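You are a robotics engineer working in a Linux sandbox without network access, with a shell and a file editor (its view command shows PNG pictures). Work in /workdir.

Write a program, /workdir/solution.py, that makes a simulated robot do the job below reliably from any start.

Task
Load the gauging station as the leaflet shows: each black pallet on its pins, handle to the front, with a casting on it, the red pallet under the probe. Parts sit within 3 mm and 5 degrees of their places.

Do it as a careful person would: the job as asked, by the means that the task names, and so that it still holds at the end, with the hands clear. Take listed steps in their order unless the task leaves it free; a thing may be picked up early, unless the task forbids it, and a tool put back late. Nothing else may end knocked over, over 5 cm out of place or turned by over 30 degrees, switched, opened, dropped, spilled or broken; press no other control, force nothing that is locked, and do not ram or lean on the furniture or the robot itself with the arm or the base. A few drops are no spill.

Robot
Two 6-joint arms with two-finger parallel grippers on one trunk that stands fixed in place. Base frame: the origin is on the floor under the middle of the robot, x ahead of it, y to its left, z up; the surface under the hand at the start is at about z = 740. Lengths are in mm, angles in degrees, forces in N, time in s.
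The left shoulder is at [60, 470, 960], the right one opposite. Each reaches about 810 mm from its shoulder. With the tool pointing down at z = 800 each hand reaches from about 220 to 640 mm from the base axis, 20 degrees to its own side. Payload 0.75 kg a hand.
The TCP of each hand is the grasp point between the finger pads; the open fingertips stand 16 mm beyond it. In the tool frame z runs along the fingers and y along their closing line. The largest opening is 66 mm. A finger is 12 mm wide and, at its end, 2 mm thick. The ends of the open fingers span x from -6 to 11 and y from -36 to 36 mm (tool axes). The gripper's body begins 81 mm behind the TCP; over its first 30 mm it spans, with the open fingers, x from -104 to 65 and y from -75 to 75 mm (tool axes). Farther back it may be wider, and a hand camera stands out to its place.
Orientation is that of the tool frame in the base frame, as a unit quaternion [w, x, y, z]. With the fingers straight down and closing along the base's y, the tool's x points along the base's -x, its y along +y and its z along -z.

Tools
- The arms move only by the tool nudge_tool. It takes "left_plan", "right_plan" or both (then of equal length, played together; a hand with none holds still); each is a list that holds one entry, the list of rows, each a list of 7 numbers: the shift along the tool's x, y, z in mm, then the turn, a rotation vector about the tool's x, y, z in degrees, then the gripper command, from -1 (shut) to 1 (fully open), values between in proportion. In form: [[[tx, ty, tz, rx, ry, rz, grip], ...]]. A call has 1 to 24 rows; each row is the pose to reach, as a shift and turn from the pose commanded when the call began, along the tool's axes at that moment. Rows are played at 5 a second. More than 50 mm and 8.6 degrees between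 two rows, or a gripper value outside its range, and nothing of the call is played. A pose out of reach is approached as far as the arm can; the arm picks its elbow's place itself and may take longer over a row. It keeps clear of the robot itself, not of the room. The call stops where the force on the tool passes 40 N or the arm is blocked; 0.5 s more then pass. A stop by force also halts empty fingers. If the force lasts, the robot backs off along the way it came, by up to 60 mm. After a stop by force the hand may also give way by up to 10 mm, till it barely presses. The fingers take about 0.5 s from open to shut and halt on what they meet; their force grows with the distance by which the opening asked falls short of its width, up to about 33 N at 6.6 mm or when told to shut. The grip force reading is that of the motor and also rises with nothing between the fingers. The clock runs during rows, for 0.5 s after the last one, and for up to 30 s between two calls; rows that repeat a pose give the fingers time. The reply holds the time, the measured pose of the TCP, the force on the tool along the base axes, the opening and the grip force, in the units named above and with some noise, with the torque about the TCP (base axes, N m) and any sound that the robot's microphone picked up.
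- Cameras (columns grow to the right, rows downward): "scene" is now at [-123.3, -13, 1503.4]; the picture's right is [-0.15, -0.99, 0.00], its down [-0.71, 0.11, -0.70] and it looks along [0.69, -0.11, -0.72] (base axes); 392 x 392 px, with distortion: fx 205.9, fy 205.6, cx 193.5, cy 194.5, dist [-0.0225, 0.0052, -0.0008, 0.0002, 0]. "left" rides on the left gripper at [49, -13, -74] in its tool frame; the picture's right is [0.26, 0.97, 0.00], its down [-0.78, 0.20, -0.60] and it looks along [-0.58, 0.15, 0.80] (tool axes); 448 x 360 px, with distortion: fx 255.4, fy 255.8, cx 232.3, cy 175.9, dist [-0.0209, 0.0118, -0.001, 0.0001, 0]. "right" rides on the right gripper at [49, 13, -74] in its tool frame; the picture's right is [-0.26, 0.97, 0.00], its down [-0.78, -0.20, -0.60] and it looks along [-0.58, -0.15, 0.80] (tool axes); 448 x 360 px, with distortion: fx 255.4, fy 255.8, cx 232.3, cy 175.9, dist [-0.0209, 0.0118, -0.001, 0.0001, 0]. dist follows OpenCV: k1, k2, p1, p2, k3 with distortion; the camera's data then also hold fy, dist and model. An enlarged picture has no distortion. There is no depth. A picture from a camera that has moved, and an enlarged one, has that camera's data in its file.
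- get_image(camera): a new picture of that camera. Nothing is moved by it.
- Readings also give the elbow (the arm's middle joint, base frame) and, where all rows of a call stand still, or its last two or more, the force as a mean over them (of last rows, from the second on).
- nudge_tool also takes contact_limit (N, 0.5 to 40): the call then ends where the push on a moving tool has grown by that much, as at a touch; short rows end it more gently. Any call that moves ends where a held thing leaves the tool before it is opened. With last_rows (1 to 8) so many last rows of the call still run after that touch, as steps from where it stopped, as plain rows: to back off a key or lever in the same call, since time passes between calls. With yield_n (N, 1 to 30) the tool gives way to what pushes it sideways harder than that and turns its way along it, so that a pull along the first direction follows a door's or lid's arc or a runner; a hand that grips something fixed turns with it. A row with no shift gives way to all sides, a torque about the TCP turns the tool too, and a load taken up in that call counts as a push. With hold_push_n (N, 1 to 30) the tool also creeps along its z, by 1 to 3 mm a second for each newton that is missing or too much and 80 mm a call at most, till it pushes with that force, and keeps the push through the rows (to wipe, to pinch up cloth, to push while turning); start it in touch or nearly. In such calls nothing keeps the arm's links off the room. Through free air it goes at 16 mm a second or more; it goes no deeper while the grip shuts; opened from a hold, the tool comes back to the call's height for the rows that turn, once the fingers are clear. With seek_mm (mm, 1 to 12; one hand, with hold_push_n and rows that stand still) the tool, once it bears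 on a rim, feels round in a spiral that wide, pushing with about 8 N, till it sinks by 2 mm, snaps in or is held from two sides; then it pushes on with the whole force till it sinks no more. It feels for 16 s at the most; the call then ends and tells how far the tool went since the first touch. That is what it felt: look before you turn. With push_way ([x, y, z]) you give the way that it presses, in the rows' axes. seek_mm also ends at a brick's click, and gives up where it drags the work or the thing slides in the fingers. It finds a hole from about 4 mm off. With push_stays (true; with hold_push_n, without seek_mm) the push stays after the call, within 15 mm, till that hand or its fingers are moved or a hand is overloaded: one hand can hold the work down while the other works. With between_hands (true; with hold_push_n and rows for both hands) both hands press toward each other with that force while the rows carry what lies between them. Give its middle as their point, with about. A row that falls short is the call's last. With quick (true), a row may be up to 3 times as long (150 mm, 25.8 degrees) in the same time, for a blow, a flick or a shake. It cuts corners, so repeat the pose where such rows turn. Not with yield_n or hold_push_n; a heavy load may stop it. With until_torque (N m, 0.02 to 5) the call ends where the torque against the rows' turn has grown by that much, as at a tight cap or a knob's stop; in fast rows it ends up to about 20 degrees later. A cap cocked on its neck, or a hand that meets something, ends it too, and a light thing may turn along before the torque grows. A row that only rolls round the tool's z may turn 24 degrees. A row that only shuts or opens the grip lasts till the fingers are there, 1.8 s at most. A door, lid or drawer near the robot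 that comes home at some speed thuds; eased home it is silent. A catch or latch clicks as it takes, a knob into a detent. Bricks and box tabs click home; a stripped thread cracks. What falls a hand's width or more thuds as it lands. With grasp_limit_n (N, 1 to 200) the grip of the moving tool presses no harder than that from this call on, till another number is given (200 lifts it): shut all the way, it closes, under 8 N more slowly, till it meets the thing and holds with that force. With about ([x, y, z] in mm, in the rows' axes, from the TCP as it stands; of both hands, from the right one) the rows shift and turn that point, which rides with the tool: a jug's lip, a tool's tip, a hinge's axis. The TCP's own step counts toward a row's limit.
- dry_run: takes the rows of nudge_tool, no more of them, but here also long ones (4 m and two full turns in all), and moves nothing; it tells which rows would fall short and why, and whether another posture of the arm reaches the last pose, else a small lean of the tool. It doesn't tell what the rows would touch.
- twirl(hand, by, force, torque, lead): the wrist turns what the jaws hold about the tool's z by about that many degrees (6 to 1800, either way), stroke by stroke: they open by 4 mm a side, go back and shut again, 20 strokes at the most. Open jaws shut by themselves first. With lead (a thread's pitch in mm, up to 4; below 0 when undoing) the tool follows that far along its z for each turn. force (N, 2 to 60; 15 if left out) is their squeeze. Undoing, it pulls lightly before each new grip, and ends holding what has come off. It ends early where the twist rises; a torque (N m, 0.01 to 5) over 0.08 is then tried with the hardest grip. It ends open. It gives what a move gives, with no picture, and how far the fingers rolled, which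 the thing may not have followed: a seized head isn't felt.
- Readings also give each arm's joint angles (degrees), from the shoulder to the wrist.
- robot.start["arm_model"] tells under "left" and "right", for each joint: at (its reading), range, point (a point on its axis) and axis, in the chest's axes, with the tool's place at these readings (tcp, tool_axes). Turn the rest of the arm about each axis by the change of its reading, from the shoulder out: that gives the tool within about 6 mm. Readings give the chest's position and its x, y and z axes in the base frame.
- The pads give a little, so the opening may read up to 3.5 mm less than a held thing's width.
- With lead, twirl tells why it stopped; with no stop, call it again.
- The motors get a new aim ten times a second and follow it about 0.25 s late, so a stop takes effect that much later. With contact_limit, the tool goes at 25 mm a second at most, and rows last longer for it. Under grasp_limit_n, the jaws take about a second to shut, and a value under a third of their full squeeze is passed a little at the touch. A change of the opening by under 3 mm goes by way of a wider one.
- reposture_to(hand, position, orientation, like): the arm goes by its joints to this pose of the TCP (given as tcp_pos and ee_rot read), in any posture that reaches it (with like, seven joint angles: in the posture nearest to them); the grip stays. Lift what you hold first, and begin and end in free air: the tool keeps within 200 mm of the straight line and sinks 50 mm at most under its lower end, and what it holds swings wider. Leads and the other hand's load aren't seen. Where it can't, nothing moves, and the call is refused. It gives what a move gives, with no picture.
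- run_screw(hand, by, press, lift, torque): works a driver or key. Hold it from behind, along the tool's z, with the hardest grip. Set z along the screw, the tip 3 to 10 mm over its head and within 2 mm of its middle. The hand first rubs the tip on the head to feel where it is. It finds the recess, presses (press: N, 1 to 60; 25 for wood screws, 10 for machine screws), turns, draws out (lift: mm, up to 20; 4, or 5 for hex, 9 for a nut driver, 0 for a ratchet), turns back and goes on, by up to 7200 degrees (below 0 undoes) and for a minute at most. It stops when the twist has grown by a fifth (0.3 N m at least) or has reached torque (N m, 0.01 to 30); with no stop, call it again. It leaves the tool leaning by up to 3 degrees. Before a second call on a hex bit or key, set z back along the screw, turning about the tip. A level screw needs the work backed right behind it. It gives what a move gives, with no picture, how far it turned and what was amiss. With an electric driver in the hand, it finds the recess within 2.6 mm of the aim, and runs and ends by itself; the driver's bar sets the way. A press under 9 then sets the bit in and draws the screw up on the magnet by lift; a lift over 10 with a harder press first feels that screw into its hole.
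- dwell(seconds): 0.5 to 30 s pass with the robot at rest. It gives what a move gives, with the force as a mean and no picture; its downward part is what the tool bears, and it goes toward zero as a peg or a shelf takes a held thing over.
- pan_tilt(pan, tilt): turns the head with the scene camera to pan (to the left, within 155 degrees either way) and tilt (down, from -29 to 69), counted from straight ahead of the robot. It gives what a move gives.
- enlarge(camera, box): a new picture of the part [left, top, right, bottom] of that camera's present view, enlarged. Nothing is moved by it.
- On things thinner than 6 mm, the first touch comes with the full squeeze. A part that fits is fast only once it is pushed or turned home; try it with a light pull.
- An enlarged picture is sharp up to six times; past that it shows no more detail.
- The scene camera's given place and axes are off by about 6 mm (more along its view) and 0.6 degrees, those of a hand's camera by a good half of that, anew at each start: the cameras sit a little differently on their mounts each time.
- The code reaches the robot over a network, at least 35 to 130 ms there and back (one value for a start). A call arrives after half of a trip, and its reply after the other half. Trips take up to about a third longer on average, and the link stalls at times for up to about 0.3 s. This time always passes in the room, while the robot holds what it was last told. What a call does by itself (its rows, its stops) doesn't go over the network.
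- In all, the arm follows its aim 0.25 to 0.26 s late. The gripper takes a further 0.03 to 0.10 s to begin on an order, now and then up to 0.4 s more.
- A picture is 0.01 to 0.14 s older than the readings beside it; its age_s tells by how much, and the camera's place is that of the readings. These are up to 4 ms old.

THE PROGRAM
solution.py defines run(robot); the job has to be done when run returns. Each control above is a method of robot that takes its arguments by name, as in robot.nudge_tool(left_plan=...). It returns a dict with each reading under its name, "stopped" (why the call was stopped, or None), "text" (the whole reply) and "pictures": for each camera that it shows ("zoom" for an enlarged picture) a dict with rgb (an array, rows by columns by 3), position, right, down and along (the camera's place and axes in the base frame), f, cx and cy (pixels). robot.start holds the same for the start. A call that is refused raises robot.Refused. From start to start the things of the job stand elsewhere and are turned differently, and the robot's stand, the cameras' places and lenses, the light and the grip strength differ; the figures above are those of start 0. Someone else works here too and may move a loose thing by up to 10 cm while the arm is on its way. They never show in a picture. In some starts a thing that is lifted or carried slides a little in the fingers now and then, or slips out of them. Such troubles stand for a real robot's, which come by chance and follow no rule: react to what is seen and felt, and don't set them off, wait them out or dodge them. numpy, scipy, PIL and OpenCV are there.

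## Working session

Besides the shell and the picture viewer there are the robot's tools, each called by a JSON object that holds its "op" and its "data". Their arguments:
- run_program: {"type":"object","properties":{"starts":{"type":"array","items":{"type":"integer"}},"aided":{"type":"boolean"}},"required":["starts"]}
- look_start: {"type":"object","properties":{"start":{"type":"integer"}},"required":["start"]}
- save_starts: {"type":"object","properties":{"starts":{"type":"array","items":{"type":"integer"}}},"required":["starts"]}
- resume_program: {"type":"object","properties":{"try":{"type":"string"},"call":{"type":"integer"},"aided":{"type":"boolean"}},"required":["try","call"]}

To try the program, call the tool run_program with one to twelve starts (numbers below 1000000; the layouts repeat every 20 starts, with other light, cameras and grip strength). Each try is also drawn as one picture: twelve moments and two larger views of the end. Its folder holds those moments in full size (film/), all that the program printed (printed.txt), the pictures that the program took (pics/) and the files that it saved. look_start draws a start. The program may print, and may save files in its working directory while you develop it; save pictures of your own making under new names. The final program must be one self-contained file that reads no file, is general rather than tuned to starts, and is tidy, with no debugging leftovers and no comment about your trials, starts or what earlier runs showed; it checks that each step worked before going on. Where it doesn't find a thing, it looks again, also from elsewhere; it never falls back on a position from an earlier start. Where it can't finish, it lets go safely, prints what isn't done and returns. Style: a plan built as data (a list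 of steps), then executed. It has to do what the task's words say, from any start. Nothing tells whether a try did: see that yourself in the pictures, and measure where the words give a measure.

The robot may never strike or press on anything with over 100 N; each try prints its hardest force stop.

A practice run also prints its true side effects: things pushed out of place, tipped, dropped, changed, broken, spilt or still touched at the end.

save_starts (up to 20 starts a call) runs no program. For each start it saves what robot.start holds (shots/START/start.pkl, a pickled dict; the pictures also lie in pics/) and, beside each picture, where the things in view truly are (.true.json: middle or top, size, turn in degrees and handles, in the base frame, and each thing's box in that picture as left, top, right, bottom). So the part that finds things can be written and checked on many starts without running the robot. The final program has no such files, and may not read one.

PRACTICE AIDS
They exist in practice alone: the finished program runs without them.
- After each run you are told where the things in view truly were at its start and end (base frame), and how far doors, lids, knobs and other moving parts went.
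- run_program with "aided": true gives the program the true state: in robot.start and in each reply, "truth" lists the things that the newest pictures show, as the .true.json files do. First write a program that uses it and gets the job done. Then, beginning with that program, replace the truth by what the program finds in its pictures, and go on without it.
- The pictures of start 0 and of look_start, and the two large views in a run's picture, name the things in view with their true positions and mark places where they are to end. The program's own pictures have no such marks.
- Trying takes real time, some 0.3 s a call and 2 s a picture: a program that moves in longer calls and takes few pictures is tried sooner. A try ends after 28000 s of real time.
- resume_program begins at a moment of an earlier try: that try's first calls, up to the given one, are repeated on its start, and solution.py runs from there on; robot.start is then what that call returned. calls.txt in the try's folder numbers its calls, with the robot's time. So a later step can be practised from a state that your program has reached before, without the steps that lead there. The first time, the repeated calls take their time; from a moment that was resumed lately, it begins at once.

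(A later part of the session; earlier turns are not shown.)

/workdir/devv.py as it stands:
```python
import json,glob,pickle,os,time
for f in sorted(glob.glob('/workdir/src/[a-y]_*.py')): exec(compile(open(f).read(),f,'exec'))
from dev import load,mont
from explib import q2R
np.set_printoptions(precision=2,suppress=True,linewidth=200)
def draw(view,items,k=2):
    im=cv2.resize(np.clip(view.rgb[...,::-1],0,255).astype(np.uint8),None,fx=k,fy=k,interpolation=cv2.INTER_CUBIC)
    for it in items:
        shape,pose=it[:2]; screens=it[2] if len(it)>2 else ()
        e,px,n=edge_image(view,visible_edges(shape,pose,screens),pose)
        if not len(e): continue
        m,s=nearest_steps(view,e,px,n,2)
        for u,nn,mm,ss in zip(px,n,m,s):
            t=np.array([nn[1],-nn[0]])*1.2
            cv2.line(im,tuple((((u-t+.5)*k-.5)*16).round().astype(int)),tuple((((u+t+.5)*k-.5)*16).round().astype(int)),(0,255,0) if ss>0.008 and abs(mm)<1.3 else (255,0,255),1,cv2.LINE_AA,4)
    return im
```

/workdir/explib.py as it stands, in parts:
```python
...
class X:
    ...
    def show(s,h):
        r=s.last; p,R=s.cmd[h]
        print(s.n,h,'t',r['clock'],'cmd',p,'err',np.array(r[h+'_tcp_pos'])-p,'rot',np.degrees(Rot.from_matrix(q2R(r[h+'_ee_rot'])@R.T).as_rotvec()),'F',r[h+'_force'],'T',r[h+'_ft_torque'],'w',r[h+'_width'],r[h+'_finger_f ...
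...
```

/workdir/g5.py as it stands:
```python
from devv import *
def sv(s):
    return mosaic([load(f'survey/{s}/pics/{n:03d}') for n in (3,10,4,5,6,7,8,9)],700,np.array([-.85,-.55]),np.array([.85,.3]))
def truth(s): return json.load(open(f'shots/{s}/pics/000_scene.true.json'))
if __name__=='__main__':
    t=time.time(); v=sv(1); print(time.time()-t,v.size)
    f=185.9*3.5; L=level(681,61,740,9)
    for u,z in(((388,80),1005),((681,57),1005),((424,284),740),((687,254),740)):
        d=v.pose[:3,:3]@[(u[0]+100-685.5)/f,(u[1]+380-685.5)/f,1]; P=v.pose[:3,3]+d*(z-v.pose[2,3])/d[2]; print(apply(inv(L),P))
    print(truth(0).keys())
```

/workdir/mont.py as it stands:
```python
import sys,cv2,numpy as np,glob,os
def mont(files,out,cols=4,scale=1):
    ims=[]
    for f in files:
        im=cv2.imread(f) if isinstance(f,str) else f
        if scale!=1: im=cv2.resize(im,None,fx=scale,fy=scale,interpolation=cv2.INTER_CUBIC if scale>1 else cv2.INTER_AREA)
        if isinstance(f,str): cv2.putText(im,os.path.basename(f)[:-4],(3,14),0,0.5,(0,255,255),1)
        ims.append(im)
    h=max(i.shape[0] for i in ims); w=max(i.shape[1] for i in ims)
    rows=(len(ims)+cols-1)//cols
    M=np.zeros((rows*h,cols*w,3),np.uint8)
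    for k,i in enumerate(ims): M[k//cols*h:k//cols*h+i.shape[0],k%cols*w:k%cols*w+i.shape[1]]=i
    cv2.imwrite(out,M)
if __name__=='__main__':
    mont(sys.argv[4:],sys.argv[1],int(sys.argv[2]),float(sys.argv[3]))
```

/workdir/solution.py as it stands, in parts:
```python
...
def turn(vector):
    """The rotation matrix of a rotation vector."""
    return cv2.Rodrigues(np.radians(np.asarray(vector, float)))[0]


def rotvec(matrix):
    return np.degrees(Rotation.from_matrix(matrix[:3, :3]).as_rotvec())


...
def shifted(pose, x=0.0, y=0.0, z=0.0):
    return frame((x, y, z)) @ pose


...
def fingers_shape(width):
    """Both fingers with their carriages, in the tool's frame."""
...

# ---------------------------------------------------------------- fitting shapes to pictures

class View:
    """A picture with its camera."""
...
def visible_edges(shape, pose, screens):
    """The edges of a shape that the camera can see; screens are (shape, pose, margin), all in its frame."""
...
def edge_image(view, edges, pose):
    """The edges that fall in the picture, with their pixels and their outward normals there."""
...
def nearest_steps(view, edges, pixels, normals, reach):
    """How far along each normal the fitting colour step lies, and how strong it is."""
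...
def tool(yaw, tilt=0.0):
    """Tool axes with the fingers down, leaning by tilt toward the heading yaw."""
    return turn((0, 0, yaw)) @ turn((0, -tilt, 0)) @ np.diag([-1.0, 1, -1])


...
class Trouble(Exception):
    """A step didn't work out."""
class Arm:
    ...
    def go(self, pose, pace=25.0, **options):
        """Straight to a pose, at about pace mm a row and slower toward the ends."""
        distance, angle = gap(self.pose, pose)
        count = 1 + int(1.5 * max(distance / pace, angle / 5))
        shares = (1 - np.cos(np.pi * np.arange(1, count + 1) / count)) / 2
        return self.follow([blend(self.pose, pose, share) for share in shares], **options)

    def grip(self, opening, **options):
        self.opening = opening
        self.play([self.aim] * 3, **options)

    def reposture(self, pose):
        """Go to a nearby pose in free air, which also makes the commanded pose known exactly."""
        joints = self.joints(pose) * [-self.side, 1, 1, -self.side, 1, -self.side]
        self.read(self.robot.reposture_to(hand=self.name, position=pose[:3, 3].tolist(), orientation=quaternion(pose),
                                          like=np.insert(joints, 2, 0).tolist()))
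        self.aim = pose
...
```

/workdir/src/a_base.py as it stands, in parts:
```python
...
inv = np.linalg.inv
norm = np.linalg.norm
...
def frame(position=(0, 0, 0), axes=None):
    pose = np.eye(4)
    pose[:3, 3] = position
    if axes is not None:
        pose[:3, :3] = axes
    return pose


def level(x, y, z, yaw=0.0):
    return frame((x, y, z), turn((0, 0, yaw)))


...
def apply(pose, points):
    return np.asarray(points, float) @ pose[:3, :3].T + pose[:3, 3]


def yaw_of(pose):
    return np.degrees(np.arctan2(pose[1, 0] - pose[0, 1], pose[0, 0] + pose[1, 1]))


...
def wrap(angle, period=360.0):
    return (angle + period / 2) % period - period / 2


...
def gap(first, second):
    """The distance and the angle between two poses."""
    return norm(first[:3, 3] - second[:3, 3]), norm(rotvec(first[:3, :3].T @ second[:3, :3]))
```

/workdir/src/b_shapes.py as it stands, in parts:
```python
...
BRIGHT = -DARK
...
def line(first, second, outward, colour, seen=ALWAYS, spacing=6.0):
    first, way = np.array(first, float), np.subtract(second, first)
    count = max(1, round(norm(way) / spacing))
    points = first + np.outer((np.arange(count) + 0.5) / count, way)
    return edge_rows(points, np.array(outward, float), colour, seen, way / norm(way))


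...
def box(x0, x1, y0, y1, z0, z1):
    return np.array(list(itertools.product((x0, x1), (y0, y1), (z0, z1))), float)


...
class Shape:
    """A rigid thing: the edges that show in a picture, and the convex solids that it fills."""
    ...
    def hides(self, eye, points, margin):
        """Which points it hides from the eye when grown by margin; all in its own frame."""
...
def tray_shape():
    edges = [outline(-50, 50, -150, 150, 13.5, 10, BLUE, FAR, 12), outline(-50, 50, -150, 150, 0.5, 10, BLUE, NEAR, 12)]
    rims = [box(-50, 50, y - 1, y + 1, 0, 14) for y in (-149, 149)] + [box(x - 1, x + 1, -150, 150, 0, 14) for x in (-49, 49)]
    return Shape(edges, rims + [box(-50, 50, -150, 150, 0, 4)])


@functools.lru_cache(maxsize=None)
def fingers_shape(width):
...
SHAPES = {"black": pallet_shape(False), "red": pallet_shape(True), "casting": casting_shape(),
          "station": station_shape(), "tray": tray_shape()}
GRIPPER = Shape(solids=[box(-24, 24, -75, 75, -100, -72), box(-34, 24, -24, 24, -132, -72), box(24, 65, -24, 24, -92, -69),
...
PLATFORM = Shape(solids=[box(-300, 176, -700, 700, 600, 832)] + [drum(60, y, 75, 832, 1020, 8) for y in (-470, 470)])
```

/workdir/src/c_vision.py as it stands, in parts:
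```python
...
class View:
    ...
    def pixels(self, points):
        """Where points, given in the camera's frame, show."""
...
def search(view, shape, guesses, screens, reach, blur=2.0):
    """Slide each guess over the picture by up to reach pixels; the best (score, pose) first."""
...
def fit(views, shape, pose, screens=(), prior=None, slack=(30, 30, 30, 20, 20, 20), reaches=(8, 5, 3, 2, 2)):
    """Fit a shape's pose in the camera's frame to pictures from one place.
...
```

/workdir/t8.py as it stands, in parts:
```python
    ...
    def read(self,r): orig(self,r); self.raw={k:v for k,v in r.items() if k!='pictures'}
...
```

```bash
cd /workdir && python3 - <<'E'
s=open('src/b_shapes.py').read()
s=s.replace('''@functools.lru_cache''','''def leaflet_shape():
    """Origin under the middle of its front edge; it leans back along x."""
    edges = [line((0, -210, 1), (0, 210, 1), (-1, 0, 0), BRIGHT, spacing=12),
             line((144, -210, 265), (144, 210, 265), (0, 0, 1), BRIGHT, spacing=24)]
    edges += [line((0, y, 1), (144, y, 265), (0, y / 210, 0), BRIGHT, spacing=12) for y in (-210, 210)]
    return Shape(edges, [[(x, y, z) for x, z in ((0, 0), (144, 265), (193, 0)) for y in (-210, 210)]])


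@functools.lru_cache''')
s=s.replace('"tray": tray_shape()}','"tray": tray_shape(), "leaflet": leaflet_shape()}')
open('src/b_shapes.py','w').write(s)
E
cat > src/e_survey.py <<'E'

# ---------------------------------------------------------------- finding the things

TABLE_Z, TRAY_FLOOR = 740.0, 4.0
AREA = box(190, 760, -700, 620, TABLE_Z, TABLE_Z + 60)  # where loose things are looked for
COUNTS = {"station": 1, "leaflet": 1, "tray": 1, "red": 1, "black": 3, "casting": 3}
ON_TABLE = (30, 30, 5, 0.6, 0.6, 20)  # the slack of a fit for what stands on the table


@dataclass(eq=False)
class Thing:
    kind: str
    pose: np.ndarray

    @property
    def shape(self):
        return SHAPES[self.kind]


def screens_of(things, camera):
    """What may stand in the way of a camera at that pose, in its frame."""
    back = inv(camera)
    return [(thing.shape, back @ thing.pose, 2) for thing in things] + [(PLATFORM, back, 4)]


def spots(view, kind, count):
    """The places whose colours, seen from above, are most like such a thing's."""
    pitch, height = 3.0, {"casting": 22, "station": 40}.get(kind, 14)
    xs, ys = (np.arange(AREA[:, k].min(), AREA[:, k].max(), pitch) for k in (0, 1))
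    grid = np.stack(np.broadcast_arrays(xs[:, None], ys, TABLE_Z + height), axis=-1)
    seen = ~PLATFORM.hides(view.pose[:3, 3], grid.reshape(-1, 3), 6).reshape(grid.shape[:2])
    colours = view.colours(view.pixels(apply(inv(view.pose), grid)), 1.0)
    table = np.median(colours[seen], axis=0)
    red, green, blue = np.moveaxis(np.where(seen[..., None], colours / table, 1), -1, 0)
    grey = (red + green + blue) / 3

    def disc(image, outer, inner=0.0):
        radii = norm(np.mgrid[-20:21, -20:21], axis=0) * pitch
        kernel = (inner <= radii) & (radii <= outer)
        return cv2.filter2D(image, -1, kernel / kernel.sum())

    if kind == "casting":
        likeness = 2 * disc(red, 25, 20) - disc(red, 18, 14) - disc(red, 35, 29)
    elif kind == "black":
        likeness = disc(np.clip(0.75 - np.maximum(red, blue), 0, 0.3), 42) - disc(np.clip(0.75 - grey, 0, 0.3), 60, 54) / 2
    else:
        likeness = disc({"red": red - green, "tray": blue - red}[kind], 45)
        if kind == "tray":
            likeness = cv2.GaussianBlur(likeness, (0, 0), 15)
    peaks = np.argwhere(likeness == cv2.dilate(likeness, np.ones((13, 13))))
    peaks = sorted(map(tuple, peaks), key=lambda peak: -likeness[peak])[:count]
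    return [grid[peak][:2] for peak in peaks]


def guesses_for(view, kind, found):
    """Groups of poses that such a thing may have, and how far (mm) from them it may be."""
    if kind == "station":
        return [[level(x, y, TABLE_Z, yaw) for yaw in range(-12, 13, 3)] for x in (440, 520, 600) for y in (-120, 0, 120)], 75
    if kind == "leaflet":
        station = found[0].pose
        return [[station @ level(x, y, 0, yaw) for yaw in range(-24, 25, 3)] for x in (120, 180) for y in (-120, -20, 80)], 65
    if kind == "tray":
        return [[level(x, y + along, TABLE_Z, yaw) for yaw in range(-40, 41, 5) for along in (-50, 0, 50)]
                for x, y in spots(view, kind, 2)], 40
    if kind == "casting":
        return [[level(x, y, TABLE_Z + TRAY_FLOOR)] for x, y in spots(view, kind, 10)], 12
    return [[level(x, y, TABLE_Z, yaw) for yaw in range(0, 360, 10)] for x, y in spots(view, kind, 2 * COUNTS[kind] + 1)], 25


def find(view, kind, found, count):
    """Up to count things of a kind in the scene camera's view, besides those already found."""
    back, shape, screens = inv(view.pose), SHAPES[kind], screens_of(found, view.pose)
    groups, reach = guesses_for(view, kind, found)
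    fits = []
    for group in groups:
        reach_px = reach * view.f[0] / (back @ group[0])[2, 3]
        for _, pose in search(view, shape, [back @ guess for guess in group], screens, reach_px, 1.5 + reach / 50)[:2]:
            prior = back @ stood(view.pose @ pose, view.pose[:3, 3], group[0][2, 3])
            fits.append(fit([view], shape, prior, screens, slack=ON_TABLE, reaches=(5, 3, 2, 2)))
    things = []
    for best in sorted(fits, key=lambda result: -result.share * min(result.count, 60)):
        pose = stood(view.pose @ best.pose, view.pose[:3, 3], groups[0][0][2, 3])
        rivals = [thing for thing in found + things if thing.kind == kind or {thing.kind, kind} <= {"black", "red", "casting"}]
        if len(things) < count and all(gap(pose, rival.pose)[0] > 45 for rival in rivals):
            things.append(Thing(kind, pose)); things[-1].fit = best
    return things


def stood(pose, eye, height):
    """The level pose at that height which looks from the eye like the given one."""
    place = eye + (pose[:3, 3] - eye) * (height - eye[2]) / (pose[2, 3] - eye[2])
    return level(*place, yaw_of(pose))
E
cat > g6.py <<'E'
from g5 import *
import sys
out={}
for s in map(int,sys.argv[1:]):
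    v=sv(s); found=[]; T=truth(s)['things']; line=f'{s}:'
    for kind,n in COUNTS.items():
        t=time.time(); th=find(v,kind,found,n+1); found+=th[:n]
        line+=f' {kind} {time.time()-t:.1f}s'
        for k,x in enumerate(th):
            name={'black':'small pallet','red':'small master pallet','casting':'small casting','tray':'casting tray','leaflet':'leaflet'}.get(kind)
            c=apply(x.pose,{'black':[-24,0,0],'red':[-24,0,0],'leaflet':[96,0,0]}.get(kind,[0,0,0]))
            C=[t for t in T if t['name']==name]
            if C and k<n:
                b=min(C,key=lambda t:norm(t['centre'][:2]-c[:2])); e=f"{norm(b['centre'][:2]-c[:2]):.0f}/{wrap(yaw_of(x.pose)-b['yaw']-90) if kind!='casting' else 0:.0f}"
            else: e='x' if k>=n else ''
            line+=f' [{x.fit.share:.2f} {e}]'
    print(line); out[s]=[(x.kind,x.pose) for x in found]
    pickle.dump(out[s],open(f'survey/{s}/found.pkl','wb'))
E
(python3 g6.py 0 1 2 3 4 5 6 7 8 9 > a.txt &  python3 g6.py 10 11 12 13 14 15 16 17 18 19 > b.txt; wait); cat a.txt b.txt
```

```text
0: station 2.8s [0.97 ] [0.33 x] leaflet 1.1s [1.00 ] [0.55 x] tray 4.1s [0.60 6/0] [0.14 x] red 1.1s [1.00 1/0] [0.50 x] black 3.0s [0.97 3/-0] [0.97 3/-0] [0.93 1/-0] [0.40 x] casting 1.1s [0.79 3/0] [0.75 3/0] [0.73 3/0] [0.42 x]
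1: station 2.4s [0.98 ] [0.59 x] leaflet 1.3s [0.99 3/0] [0.55 x] tray 0.9s [1.00 3/1] [0.11 x] red 1.0s [0.96 3/0] [0.32 x] black 2.2s [0.96 6/0] [0.95 5/0] [0.91 3/0] [0.33 x] casting 0.9s [0.93 4/0] [0.87 3/0] [0.83 3/0] [0.37 x]
2: station 2.6s [0.97 ] [0.57 x] leaflet 1.4s [0.98 ] [0.53 x] tray 1.0s [0.97 16/1] [0.10 x] red 0.9s [0.94 14/-0] [0.38 x] black 2.4s [0.97 12/0] [0.97 11/-0] [0.86 15/-0] [0.52 x] casting 0.8s [0.79 12/0] [0.77 12/0] [0.75 13/0] [0.46 x]
3: station 2.5s [0.98 ] [0.58 x] leaflet 1.4s [0.90 ] [0.61 x] tray 1.1s [0.70 8/0] [0.05 x] red 1.0s [0.95 5/-0] [0.51 x] black 2.4s [0.96 10/0] [0.96 10/0] [0.91 7/-0] [0.33 x] casting 0.5s [0.94 7/0] [0.94 6/0] [0.85 7/0] [0.29 x]
4: station 2.5s [0.98 ] [0.55 x] leaflet 1.6s [1.00 ] [0.49 x] tray 0.7s [0.90 5/-0] [0.16 x] red 1.0s [0.91 11/0] [0.52 x] black 2.7s [0.96 4/-1] [0.96 6/-0] [0.92 9/-0] [0.49 x] casting 0.8s [0.87 5/0] [0.82 7/0] [0.81 6/0] [0.38 x]
5: station 2.4s [0.98 ] [0.58 x] leaflet 1.6s [1.00 ] [0.54 x] tray 0.9s [0.78 5/0] [0.13 x] red 0.9s [0.95 11/1] [0.53 x] black 2.5s [0.97 9/1] [0.97 5/0] [0.90 8/1] [0.43 x] casting 0.5s [0.92 5/0] [0.91 6/0] [0.88 5/0] [0.34 x]
6: station 2.7s [0.96 ] [0.55 x] leaflet 1.2s [0.92 ] [0.52 x] tray 0.8s [0.86 10/-0] [0.12 x] red 1.1s [0.93 4/-0] [0.63 x] black 2.7s [0.96 9/1] [0.95 7/0] [0.92 3/0] [0.26 x] casting 0.5s [0.77 4/0] [0.76 3/0] [0.73 3/0] [0.33 x]
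7: station 2.4s [0.97 ] [0.58 x] leaflet 1.3s [1.00 20/-0] [0.69 x] tray 0.9s [0.88 17/-0] [0.13 x] red 1.0s [0.93 20/-1] [0.38 x] black 2.5s [0.97 17/-1] [0.94 20/-1] [0.93 19/-0] [0.44 x] casting 0.7s [0.85 17/0] [0.84 17/0] [0.82 18/0] [0.31 x]
8: station 2.5s [0.98 ] [0.57 x] leaflet 1.2s [1.00 ] [0.49 x] tray 0.8s [0.97 14/-0] [0.03 x] red 1.0s [0.96 13/0] [0.65 x] black 3.1s [0.95 18/0] [0.94 23/0] [0.93 12/-0] [0.64 x] casting 0.9s [0.72 12/0] [0.70 12/0] [0.66 12/0] [0.42 x]
9: station 3.1s [0.98 ] [0.55 x] leaflet 1.6s [0.99 ] [0.55 x] tray 0.8s [0.60 9/1] [0.07 x] red 1.0s [0.94 4/0] [0.58 x] black 2.6s [0.96 8/-1] [0.90 5/-0] [0.87 8/-1] [0.30 x] casting 0.6s [0.89 6/0] [0.86 6/0] [0.85 5/0] [0.32 x]
10: station 2.8s [0.97 ] [0.55 x] leaflet 1.2s [1.00 ] [0.54 x] tray 3.9s [0.97 10/1] [0.16 x] red 0.9s [0.98 9/1] [0.27 x] black 2.9s [0.95 20/0] [0.95 18/1] [0.93 11/0] [0.28 x] casting 1.5s [0.90 13/0] [0.88 17/0] [0.87 14/0] [0.40 x]
11: station 2.4s [0.97 ] [0.54 x] leaflet 1.2s [0.96 11/0] [0.46 x] tray 1.2s [0.89 9/-0] [0.09 x] red 1.0s [0.95 9/0] [0.58 x] black 2.1s [0.98 12/0] [0.93 15/0] [0.91 9/-0] [0.40 x] casting 0.9s [0.96 11/0] [0.93 9/0] [0.87 11/0] [0.42 x]
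12: station 2.6s [0.97 ] [0.57 x] leaflet 1.6s [1.00 ] [0.58 x] tray 0.9s [0.84 7/-1] [0.07 x] red 1.0s [0.97 13/-1] [0.45 x] black 2.4s [0.97 5/-1] [0.95 4/-1] [0.95 14/-1] [0.22 x] casting 0.5s [0.71 10/0] [0.70 12/0] [0.67 8/0] [0.34 x]
13: station 2.7s [0.99 ] [0.57 x] leaflet 1.5s [0.99 ] [0.63 x] tray 0.9s [0.88 11/0] [0.17 x] red 0.9s [0.95 8/-0] [0.51 x] black 2.3s [0.95 8/0] [0.94 7/-0] [0.92 7/0] [0.35 x] casting 0.5s [0.83 6/0] [0.78 6/0] [0.75 6/0] [0.39 x]
14: station 2.6s [0.98 ] [0.59 x] leaflet 1.4s [0.97 ] [0.57 x] tray 1.0s [0.90 13/0] [0.03 x] red 0.7s [0.92 15/0] [0.70 x] black 2.8s [0.96 7/-0] [0.94 6/0] [0.93 12/0] [0.21 x] casting 0.8s [0.76 7/0] [0.71 7/0] [0.67 9/0] [0.36 x]
15: station 2.5s [0.97 ] [0.55 x] leaflet 1.4s [1.00 ] [0.52 x] tray 0.9s [0.82 14/0] [0.17 x] red 0.9s [0.96 25/0] [0.67 x] black 2.8s [0.96 13/-0] [0.95 10/-0] [0.93 18/-0] [0.22 x] casting 0.5s [0.67 13/0] [0.65 11/0] [0.53 11/0] [0.45 x]
16: station 2.5s [0.97 ] [0.59 x] leaflet 1.5s [1.00 ] [0.48 x] tray 0.8s [0.77 11/-0] [0.11 x] red 0.9s [0.94 19/0] [0.41 x] black 2.0s [0.96 9/0] [0.95 10/0] [0.94 16/0] [0.36 x] casting 0.9s [0.94 12/0] [0.91 12/0] [0.90 11/0] [0.41 x]
17: station 2.5s [0.98 ] [0.57 x] leaflet 1.2s [1.00 ] [0.59 x] tray 0.8s [0.67 14/2] [0.22 x] red 1.2s [0.93 17/0] [0.38 x] black 2.9s [0.95 5/1] [0.94 2/1] [0.93 15/1] [0.21 x] casting 0.5s [0.75 7/0] [0.75 9/0] [0.68 10/0] [0.42 x]
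18: station 2.6s [0.97 ] [0.55 x] leaflet 1.6s [1.00 ] [0.55 x] tray 0.9s [0.89 16/-1] [0.11 x] red 0.8s [0.96 12/-0] [0.38 x] black 2.8s [0.97 15/-1] [0.96 17/-0] [0.93 10/-1] [0.59 x] casting 0.5s [0.81 12/0] [0.79 11/0] [0.75 12/0] [0.40 x]
19: station 2.8s [0.97 ] [0.57 x] leaflet 1.4s [1.00 ] [0.54 x] tray 0.8s [0.78 8/-1] [0.18 x] red 0.9s [0.94 18/-1] [0.33 x] black 2.7s [0.96 6/-1] [0.96 4/-1] [0.92 15/-1] [0.11 x] casting 0.8s [0.88 10/0] [0.88 12/0] [0.83 13/0] [0.39 x]
```

```bash
cd /workdir && python3 mont.py view/m.png 5 0.8 runs/009_start0/pics/*zoom.png runs/004_start0/pics/0{11,15,18,23,27,32,36,41,46,51}*.png
```

```text
(no output)
```

View /workdir/view/m.png

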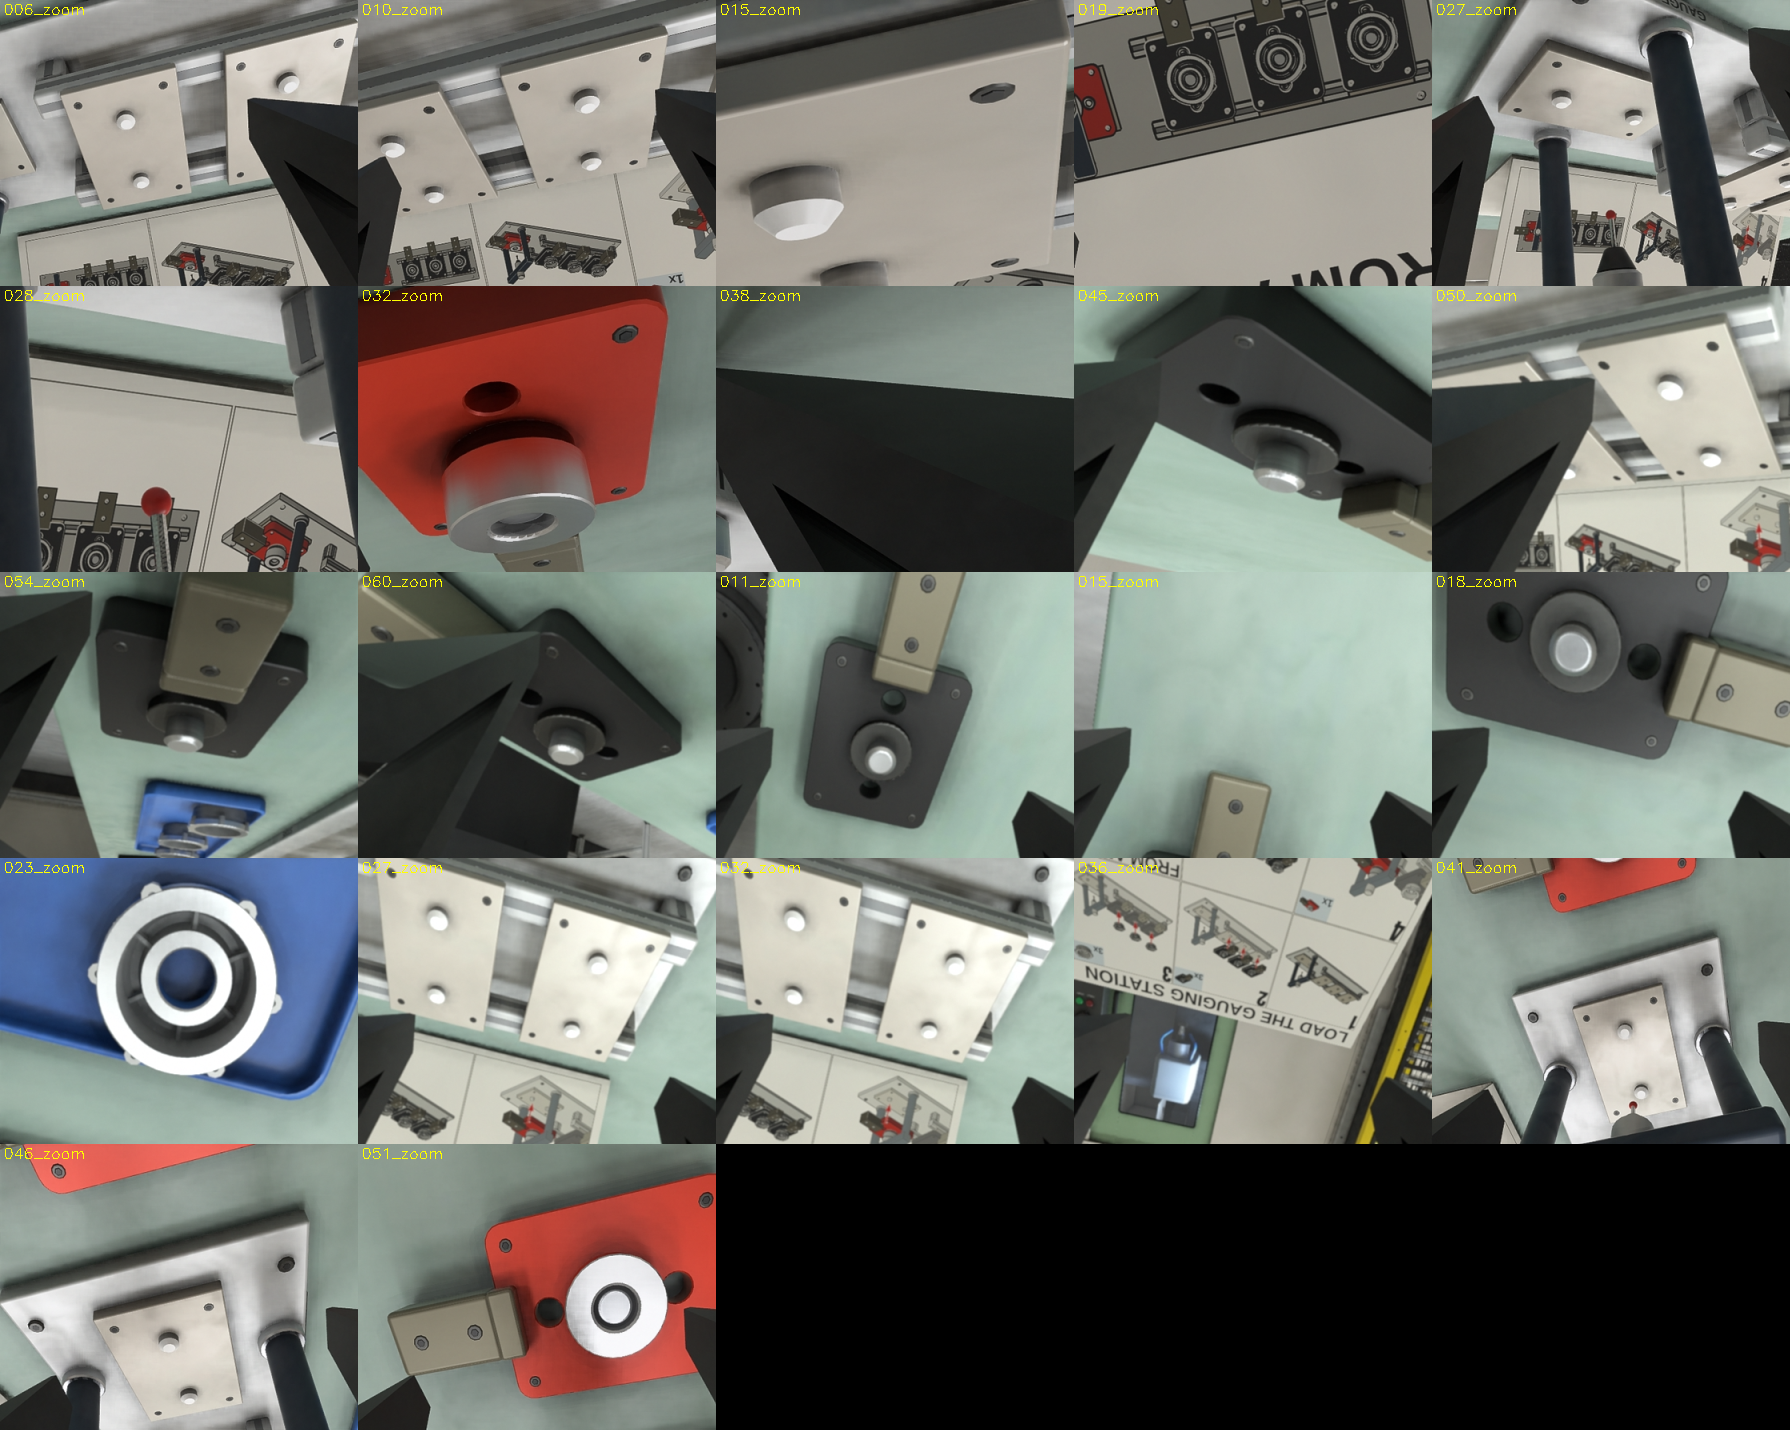

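```bash
cd /workdir && cat > src/f_hand.py <<'E'

# ---------------------------------------------------------------- the hands

FINGERTIP = np.array([2.7, 0, 15.4])  # the middle of the fingers' ends, in the tool's frame
GOOD_SHARE = {"station": 0.7, "leaflet": 0.75, "tray": 0.45, "red": 0.7, "black": 0.7, "casting": 0.5}


class Hand(Arm):
    """An arm with its camera. What the camera sees ties the motors' readings to the room."""

    def __init__(self, robot, name):
        super().__init__(robot, name)
        self.mount = inv(self.pose) @ View(robot.start["pictures"][name]).pose  # the camera, in the tool's frame
        self.shift, self.twist = np.zeros(3), np.eye(3)
        self.load, self.hold = None, None  # what it carries, and that thing's pose in the tool's frame

    @property
    def place(self):
        """The tool's pose in the room."""
        return frame(self.pose[:3, 3] + self.shift, self.twist @ self.pose[:3, :3])

    @place.setter
    def place(self, place):
        self.shift, self.twist = place[:3, 3] - self.pose[:3, 3], place[:3, :3] @ self.pose[:3, :3].T

    def reading(self, place):
        """What the motors read with the tool at a place."""
        return frame(place[:3, 3] - self.shift, self.twist.T @ place[:3, :3])

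    def move(self, place, pace=12.0, **options):
        return self.go(self.reading(place), pace, **options)

    @property
    def camera(self):
        return self.place @ self.mount

    def look(self):
        return View(self.robot.get_image(camera=self.name)["pictures"][self.name])

    def fingers(self):
        """Its fingers as a screen before its camera."""
        return fingers_shape(round(self.width)), inv(self.mount), 1.0

    def calibrate(self):
        """Find how the camera sits on its mount, from the outline of the open fingers."""
        view, shape, nominal = self.look(), fingers_shape(round(self.width)), inv(self.mount)
        view.rgb = np.repeat(np.clip(view.rgb.max(axis=2, keepdims=True), 40, 95), 3, axis=2)
        fits = [fit([view], shape, nominal @ frame(offset), prior=nominal, slack=(5, 5, 5, 0.2, 0.2, 0.2),
                    reaches=(14, 10, 6, 3, 2)) for offset in itertools.product((-4, 4), repeat=3)]
        best = max(fits, key=lambda result: result.share)
        if best.share > 0.8:
            self.mount = inv(best.pose)
        return best.share > 0.8

    def seek(self, view, thing, others, reach, slack=(30, 30, 30, 8, 8, 8)):
        """Fit a thing within reach pixels of where it should show."""
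        expected = inv(self.camera) @ thing.pose
        screens = screens_of(others, self.camera) + [self.fingers()]
        starts = [expected]
        if reach > 8:
            guesses = [frame(expected[:3, 3] * scale, expected[:3, :3] @ turn((0, 0, yaw)))
                       for scale in (0.92, 1, 1.08) for yaw in ((0,) if thing.kind == "casting" else (-5, 0, 5))]
            starts += [pose for _, pose in search(view, thing.shape, guesses, screens, reach, 2.5)[:3]]
        return max((fit([view], thing.shape, start, screens, slack=slack) for start in starts),
                   key=lambda result: result.share * min(result.count, 60))

    def sight(self, thing, others, reach=60):
        """Tell the hand's place from a picture of a thing that stands still."""
        view = self.look()
        seen = self.seek(view, thing, others, reach)
        debug(f'{self.name} sight {thing.kind}', view, [(thing.shape, seen.pose, screens_of(others, self.camera) + [self.fingers()])], seen)
        if seen.share < GOOD_SHARE[thing.kind] or seen.count < 30:
            raise Trouble(f"the {self.name} hand doesn't see the {thing.kind}")
        self.place = thing.pose @ inv(self.mount @ seen.pose)
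E
cat > dbg.py <<'E'

# ---- development only
import os, pickle
np.set_printoptions(precision=2,suppress=True,linewidth=200)
_N=[0]
def _draw(view,items,k=1.5):
    im=cv2.resize(np.clip(view.rgb[...,::-1],0,255).astype(np.uint8),None,fx=k,fy=k,interpolation=cv2.INTER_CUBIC)
    for it in items:
        shape,pose=it[:2]; screens=it[2] if len(it)>2 else ()
        e,px,n=edge_image(view,visible_edges(shape,pose,screens),pose)
        if not len(e): continue
        m,s=nearest_steps(view,e,px,n,2)
        for u,nn,mm,ss in zip(px,n,m,s):
            t=np.array([nn[1],-nn[0]])*1.2
            cv2.line(im,tuple((((u-t+.5)*k-.5)*16).round().astype(int)),tuple((((u+t+.5)*k-.5)*16).round().astype(int)),(0,255,0) if ss>0.008 and abs(mm)<1.3 else (255,0,255),1,cv2.LINE_AA,4)
    return im
def debug(name,view,items,*fits):
    _N[0]+=1
    im=_draw(view,items); txt=f'{_N[0]} {name} '+' '.join(f'{f.share:.2f}/{f.count}' for f in fits)
    cv2.putText(im,txt,(4,16),0,.55,(0,0,0),3); cv2.putText(im,txt,(4,16),0,.55,(0,255,255),1)
    cv2.imwrite(f'd{_N[0]:03d}.jpg',im); note(txt)
_LOG=open('dbg.txt','w')
def note(*a): print(*a,file=_LOG,flush=True)
def six(T): return np.concatenate([T[:3,3],rotvec(T)])
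E
cat > build.sh <<'E'
#!/bin/bash
# build.sh [test.py]: solution.py from the parts
cd /workdir
if [ -n "$1" ]; then cat src/[a-y]_*.py dbg.py $1 > solution.py; else cat src/[a-z]_*.py dbg.py > solution.py; fi
E
cat > t9.py <<'E'
def tr(robot,P):
    T=robot.get_image(camera='scene')['truth']; T=T['things'] if isinstance(T,dict) else T
    t=min(T,key=lambda t:norm(t['centre'][:2]-P[:2])); return t['centre'],t['yaw'],t['tilt']
def gp(tip,axes): return frame(np.array(tip)-axes@FINGERTIP,axes)
def run(robot):
    L,R=Hand(robot,'left'),Hand(robot,'right')
    for a in (L,R):
        P=frame((350,480*a.side,1100),tool(0)); a.go(P,40); a.reposture(P); m=a.mount; print(a.calibrate(),six(a.mount@inv(m)))
    robot.pan_tilt(pan=0,tilt=50)
    th=Thing('black',level(343,215,740,-91)@level(24,0,0)); a=L
    F=turn((0,0,180))
    tests=[('t20 lock',gp((-55,0,3.5),tool(0,20)),44),('t30 lock',gp((-54.5,0,4),tool(0,30)),44),('t45 lock',gp((-53.7,0,5),tool(0,45)),44),
           ('t35 ext',gp((-45,0,20.5),tool(0,35)),44),('spig along',gp((0,0,21.5),tool(90,0)),34),('spig across',gp((0,0,21.5),tool(0,0)),34),('spig45 t25',gp((1.5,1.5,23),tool(45,25)),34)]
    for name,G,op in tests:
        T=th.pose@G; a.grip(66)
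        a.move(shifted(T,z=130),30); a.move(shifted(T,z=70)); a.sight(th,[])
        a.move(shifted(T,z=30)); a.sight(th,[],25); a.grip(op)
        a.move(T,6); a.move(T,6)
        try: a.sight(th,[],8)
        except Trouble as e: print(e)
        e=six(inv(th.pose)@a.place@inv(G)); tip=apply(inv(th.pose)@a.place,FINGERTIP)
        a.grip(0); a.grip(0); w=a.width
        a.move(shifted(a.place,z=60),8); r1=tr(robot,th.pose[:3,3]); a.look(); robot.dwell(seconds=10); r2=tr(robot,th.pose[:3,3])
        print(name,'tip',tip,'rot',e[3:],'w',w,r1,r2,'twist',rotvec(a.twist),a.shift)
        a.move(T,8); a.grip(op); a.move(shifted(T,z=50)); a.grip(66)
E
./build.sh t9.py
```

```text
(no output)
```

{"op": "run_program", "data": {"starts": [0], "aided": true}}

```text
start 0: the program crashed; ended at 110 s after 56 calls; force stops 4, the hardest at 46 N; side effects: none; picture: runs/018_start0/film.png
truly, at the start (base frame, mm): small pallet middle [343.0, 215.0, 757.0], turned 179.0 degrees; small casting middle [399.0, -23.0, 754.0], turned -115.0 degrees; small pallet middle [577.0, 264.0, 757.0], turned 145.0 degrees; small casting middle [380.0, -119.0, 754.0], turned -56.0 degrees; small pallet middle [376.0, -473.0, 757.0], turned 34.0 degrees; small casting middle [383.0, -214.0, 754.0], turned -39.0 degrees; small master pallet middle [560.0, -468.0, 759.0], turned 88.0 degrees; casting tray middle [380.0, -119.0, 747.0], turned -90.0 degrees
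truly, at the end (base frame, mm): small pallet middle [348.0, 206.0, 757.0], turned -179.0 degrees; small casting middle [399.0, -23.0, 754.0], turned -115.0 degrees; small pallet middle [577.0, 264.0, 757.0], turned 145.0 degrees; small casting middle [380.0, -119.0, 754.0], turned -56.0 degrees; small pallet middle [376.0, -473.0, 757.0], turned 34.0 degrees; small casting middle [383.0, -214.0, 754.0], turned -39.0 degrees; small master pallet middle [560.0, -468.0, 759.0], turned 88.0 degrees; casting tray middle [380.0, -119.0, 747.0], turned -90.0 degrees
True [ 0.05  0.14 -4.23 -0.09  0.11  0.22]
True [ 0.03 -3.    1.64  0.01  0.08  0.09]
The left arm was stopped: stopped in row 5 (left hand): the force on the tool passed its limit at 46 N (the readings are from after the stop); the commanded pose is now the measured one
the left hand doesn't see the black
t20 lock tip [-50.73   5.35  17.82] rot [ 0.98 -1.37  0.44] w 29.9 ([347.0, 210.0, 811.0], 180.0, 3) ([347.0, 210.0, 812.0], 180.0, 3) twist [ 0.39 -1.44 -0.79] [-0.31  0.73  1.14]
The left arm was stopped: stopped in row 16 (left hand): the force on the tool passed its limit at 40 N (the readings are from after the stop); the commanded pose is now the measured one
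The left arm was stopped: stopped in row 5 (left hand): the force on the tool passed its limit at 42 N (the readings are from after the stop); the commanded pose is now the measured one
the left hand doesn't see the black
t30 lock tip [-48.6    6.74  17.62] rot [ 1.   -1.87  0.6 ] w 29.9 ([348.0, 207.0, 809.0], -179.0, 3) ([349.0, 208.0, 809.0], -179.0, 3) twist [ 0.98 -1.57 -1.81] [-2.65  6.62 -0.28]
The left arm was stopped: stopped in row 14 (left hand): the force on the tool passed its limit at 40 N (the readings are from after the stop); the commanded pose is now the measured one
Traceback (most recent call last):
  File "solution.py", line 785, in run
    a.move(shifted(T,z=30)); a.sight(th,[],25); a.grip(op)
                             ~~~~~~~^^^^^^^^^^
  File "solution.py", line 743, in sight
    raise Trouble(f"the {self.name} hand doesn't see the {thing.kind}")
<run_path>.Trouble: the left hand doesn't see the black
```

```bash
cd /workdir && ls runs/018_start0 && python3 mont.py view/m.png 3 0.9 runs/018_start0/d00[1-6].jpg; cat runs/018_start0/dbg.txt; sed -n 10,26p runs/018_start0/calls.txt | cut -c1-200
```

```text
calls.txt
d001.jpg
d002.jpg
d003.jpg
d004.jpg
d005.jpg
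d006.jpg
d007.jpg
d008.jpg
dbg.txt
film
film.png
pics
printed.txt
solution.py
1 left sight black 0.82/108
2 left sight black 0.77/100
3 left sight black 0.48/45
4 left sight black 0.78/101
5 left sight black 0.73/90
6 left sight black 0.38/33
7 left sight black 0.72/87
8 left sight black 0.66/79
10 20.2 s nudge_tool
11 23.3 s nudge_tool
12 23.4 s get_image
13 26.8 s nudge_tool
14 26.8 s get_image
15 28.3 s nudge_tool
16 31.3 s nudge_tool
17 32.7 s nudge_tool
18 32.8 s get_image
19 34.2 s nudge_tool
20 35.4 s nudge_tool
21 39.2 s nudge_tool
22 39.2 s get_image
23 39.3 s get_image
24 49.9 s dwell
25 49.9 s get_image
26 53.7 s nudge_tool
```

View /workdir/view/m.png

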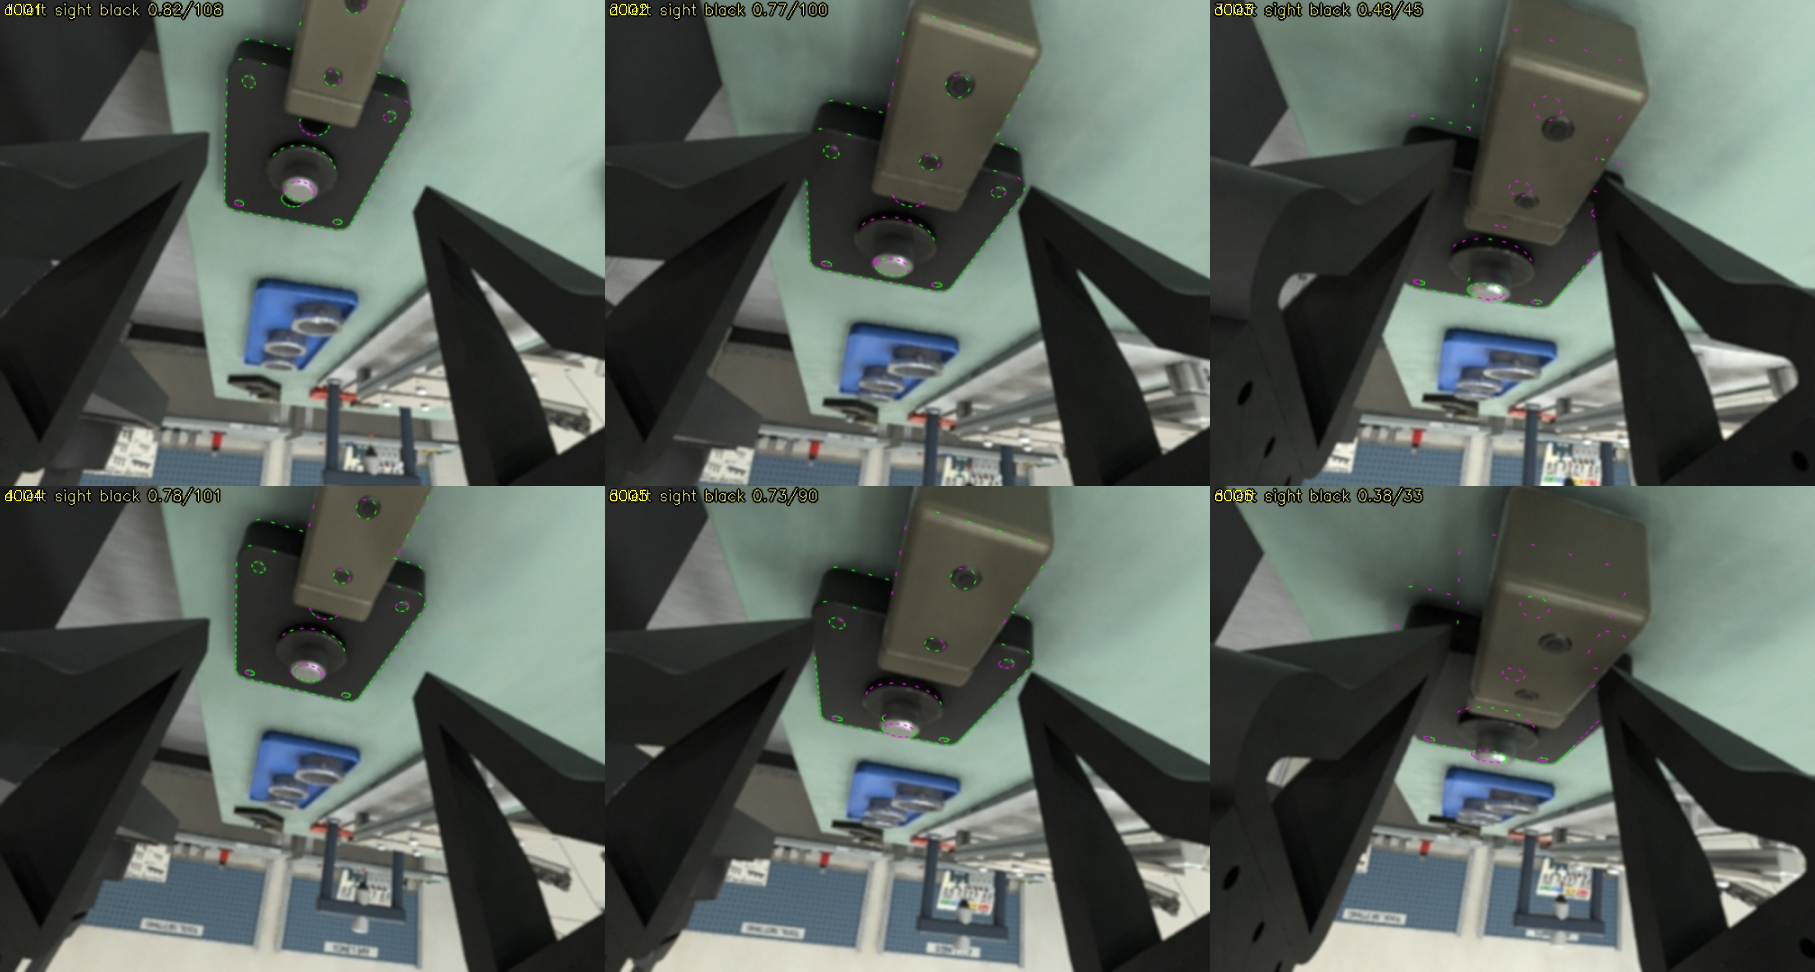

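```bash
cd /workdir && sed -i 's/"red": 0.7, "black": 0.7/"red": 0.55, "black": 0.55/' src/f_hand.py && python3 - <<'E'
s=open('t9.py').read()
a=s.index("    tests=[")
s=s[:a]+'''    tests=[('t30 lock',gp((-55,0,4.5),tool(0,30)),46,8),('t45 lock',gp((-53.7,0,5),tool(0,45)),46,8),('t45 lockhi',gp((-53.7,0,10),tool(0,45)),46,8),
           ('t20 ext',gp((-46,0,19),tool(0,20)),46,0),('t45 ext',gp((-46,0,20.5),tool(0,45)),46,0),('t0 ext',gp((-46,0,17.5),tool(0,0)),46,0),('t-25 ext',gp((-47,0,19.5),tool(0,-25)),46,0),
           ('spig along',gp((0,0,21.5),tool(90,0)),40,0),('spig across',gp((0,0,21.5),tool(0,0)),40,0),('spig45 t25',gp((1.5,1.5,23),tool(45,25)),40,0)]
    for name,G,op,back in tests:
      try:
        T=th.pose@G; B=th.pose@shifted(G,x=-back); a.grip(66)
        a.move(shifted(B,z=110),30); a.move(shifted(B,z=70)); a.sight(th,[])
        a.move(shifted(B,z=35)); a.sight(th,[],25); a.move(shifted(B,z=20)); a.sight(th,[],8); a.grip(op)
        a.move(shifted(B,z=2),6); a.move(B,6)
        if back: a.move(T,4)
        a.look()
        e=six(inv(th.pose)@a.place@inv(G)); tip=apply(inv(th.pose)@a.place,FINGERTIP)
        a.grip(0); a.grip(0); w=a.width; T=a.place
        a.move(shifted(a.place,z=60),8); r1=tr(robot,th.pose[:3,3]); a.look(); a.move(shifted(a.place,z=60),30); a.move(shifted(a.place,z=-60),30); robot.dwell(seconds=20); r2=tr(robot,th.pose[:3,3])
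        print(name,'tip',tip,'rot',e[3:],'w',w,r1[2],r2[2])
        a.move(shifted(T,z=8),8); a.move(T,4); a.grip(op); a.move(shifted(B,z=50)); a.grip(66)
      except Trouble as e: print(name,e)
'''
open('t9.py','w').write(s)
E
./build.sh t9.py
```

```text
(no output)
```

{"op": "run_program", "data": {"starts": [0], "aided": true}}

```text
start 0: the program ran to its end; ended at 625 s after 273 calls; force stops 1, the hardest at 41 N; side effects: none; picture: runs/019_start0/film.png
truly, at the start (base frame, mm): small pallet middle [343.0, 215.0, 757.0], turned 179.0 degrees; small casting middle [399.0, -23.0, 754.0], turned -115.0 degrees; small pallet middle [577.0, 264.0, 757.0], turned 145.0 degrees; small casting middle [380.0, -119.0, 754.0], turned -56.0 degrees; small pallet middle [376.0, -473.0, 757.0], turned 34.0 degrees; small casting middle [383.0, -214.0, 754.0], turned -39.0 degrees; small master pallet middle [560.0, -468.0, 759.0], turned 88.0 degrees; casting tray middle [380.0, -119.0, 747.0], turned -90.0 degrees
truly, at the end (base frame, mm): small pallet middle [362.0, 208.0, 757.0], turned -167.0 degrees; small casting middle [399.0, -23.0, 754.0], turned -115.0 degrees; small pallet middle [577.0, 264.0, 757.0], turned 145.0 degrees; small casting middle [380.0, -119.0, 754.0], turned -56.0 degrees; small pallet middle [376.0, -473.0, 757.0], turned 34.0 degrees; small casting middle [383.0, -214.0, 754.0], turned -39.0 degrees; small master pallet middle [560.0, -468.0, 759.0], turned 88.0 degrees; casting tray middle [380.0, -119.0, 747.0], turned -90.0 degrees
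True [ 0.04  0.14 -4.25 -0.08  0.12  0.2 ]
True [ 0.03 -3.    1.64  0.01  0.08  0.09]
t30 lock tip [-59.92   2.22   5.72] rot [0.04 0.09 0.45] w 29.7 11 14
The left arm was stopped: stopped in row 13 (left hand): the held thing left the tool; the commanded pose is now the measured one
t45 lock tip [-55.34   2.3    6.21] rot [0.42 0.16 0.26] w 29.8 0 0
The left arm was stopped: stopped in row 7 (left hand): the force on the tool passed its limit at 41 N (the readings are from after the stop); the commanded pose is now the measured one
t45 lockhi tip [-54.23  -0.11   9.42] rot [ 0.29  0.39 -0.62] w 30.0 2 4
t20 ext tip [-45.97   1.3   20.3 ] rot [0.02 0.01 0.28] w 30.2 2 3
t45 ext tip [-45.08   3.26  22.88] rot [ 0.5  -0.21  0.15] w 30.2 3 4
t0 ext tip [-45.53   0.48  18.08] rot [0.16 0.02 0.14] w 29.8 1 2
t-25 ext tip [-47.36   0.2   21.03] rot [-0.07 -0.02 -0.09] w 29.6 1 2
spig along tip [-1.32 -0.56 21.14] rot [-0.14  0.36 -0.14] w 35.5 1 1
spig across tip [-0.2   1.09 20.48] rot [ 0.04 -0.01 -0.04] w 35.3 16 17
The left arm was stopped: stopped in row 9 (left hand): the held thing left the tool; the commanded pose is now the measured one
spig45 t25 tip [ 0.85  1.89 23.57] rot [0.28 0.06 0.19] w 35.1 0 0
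```

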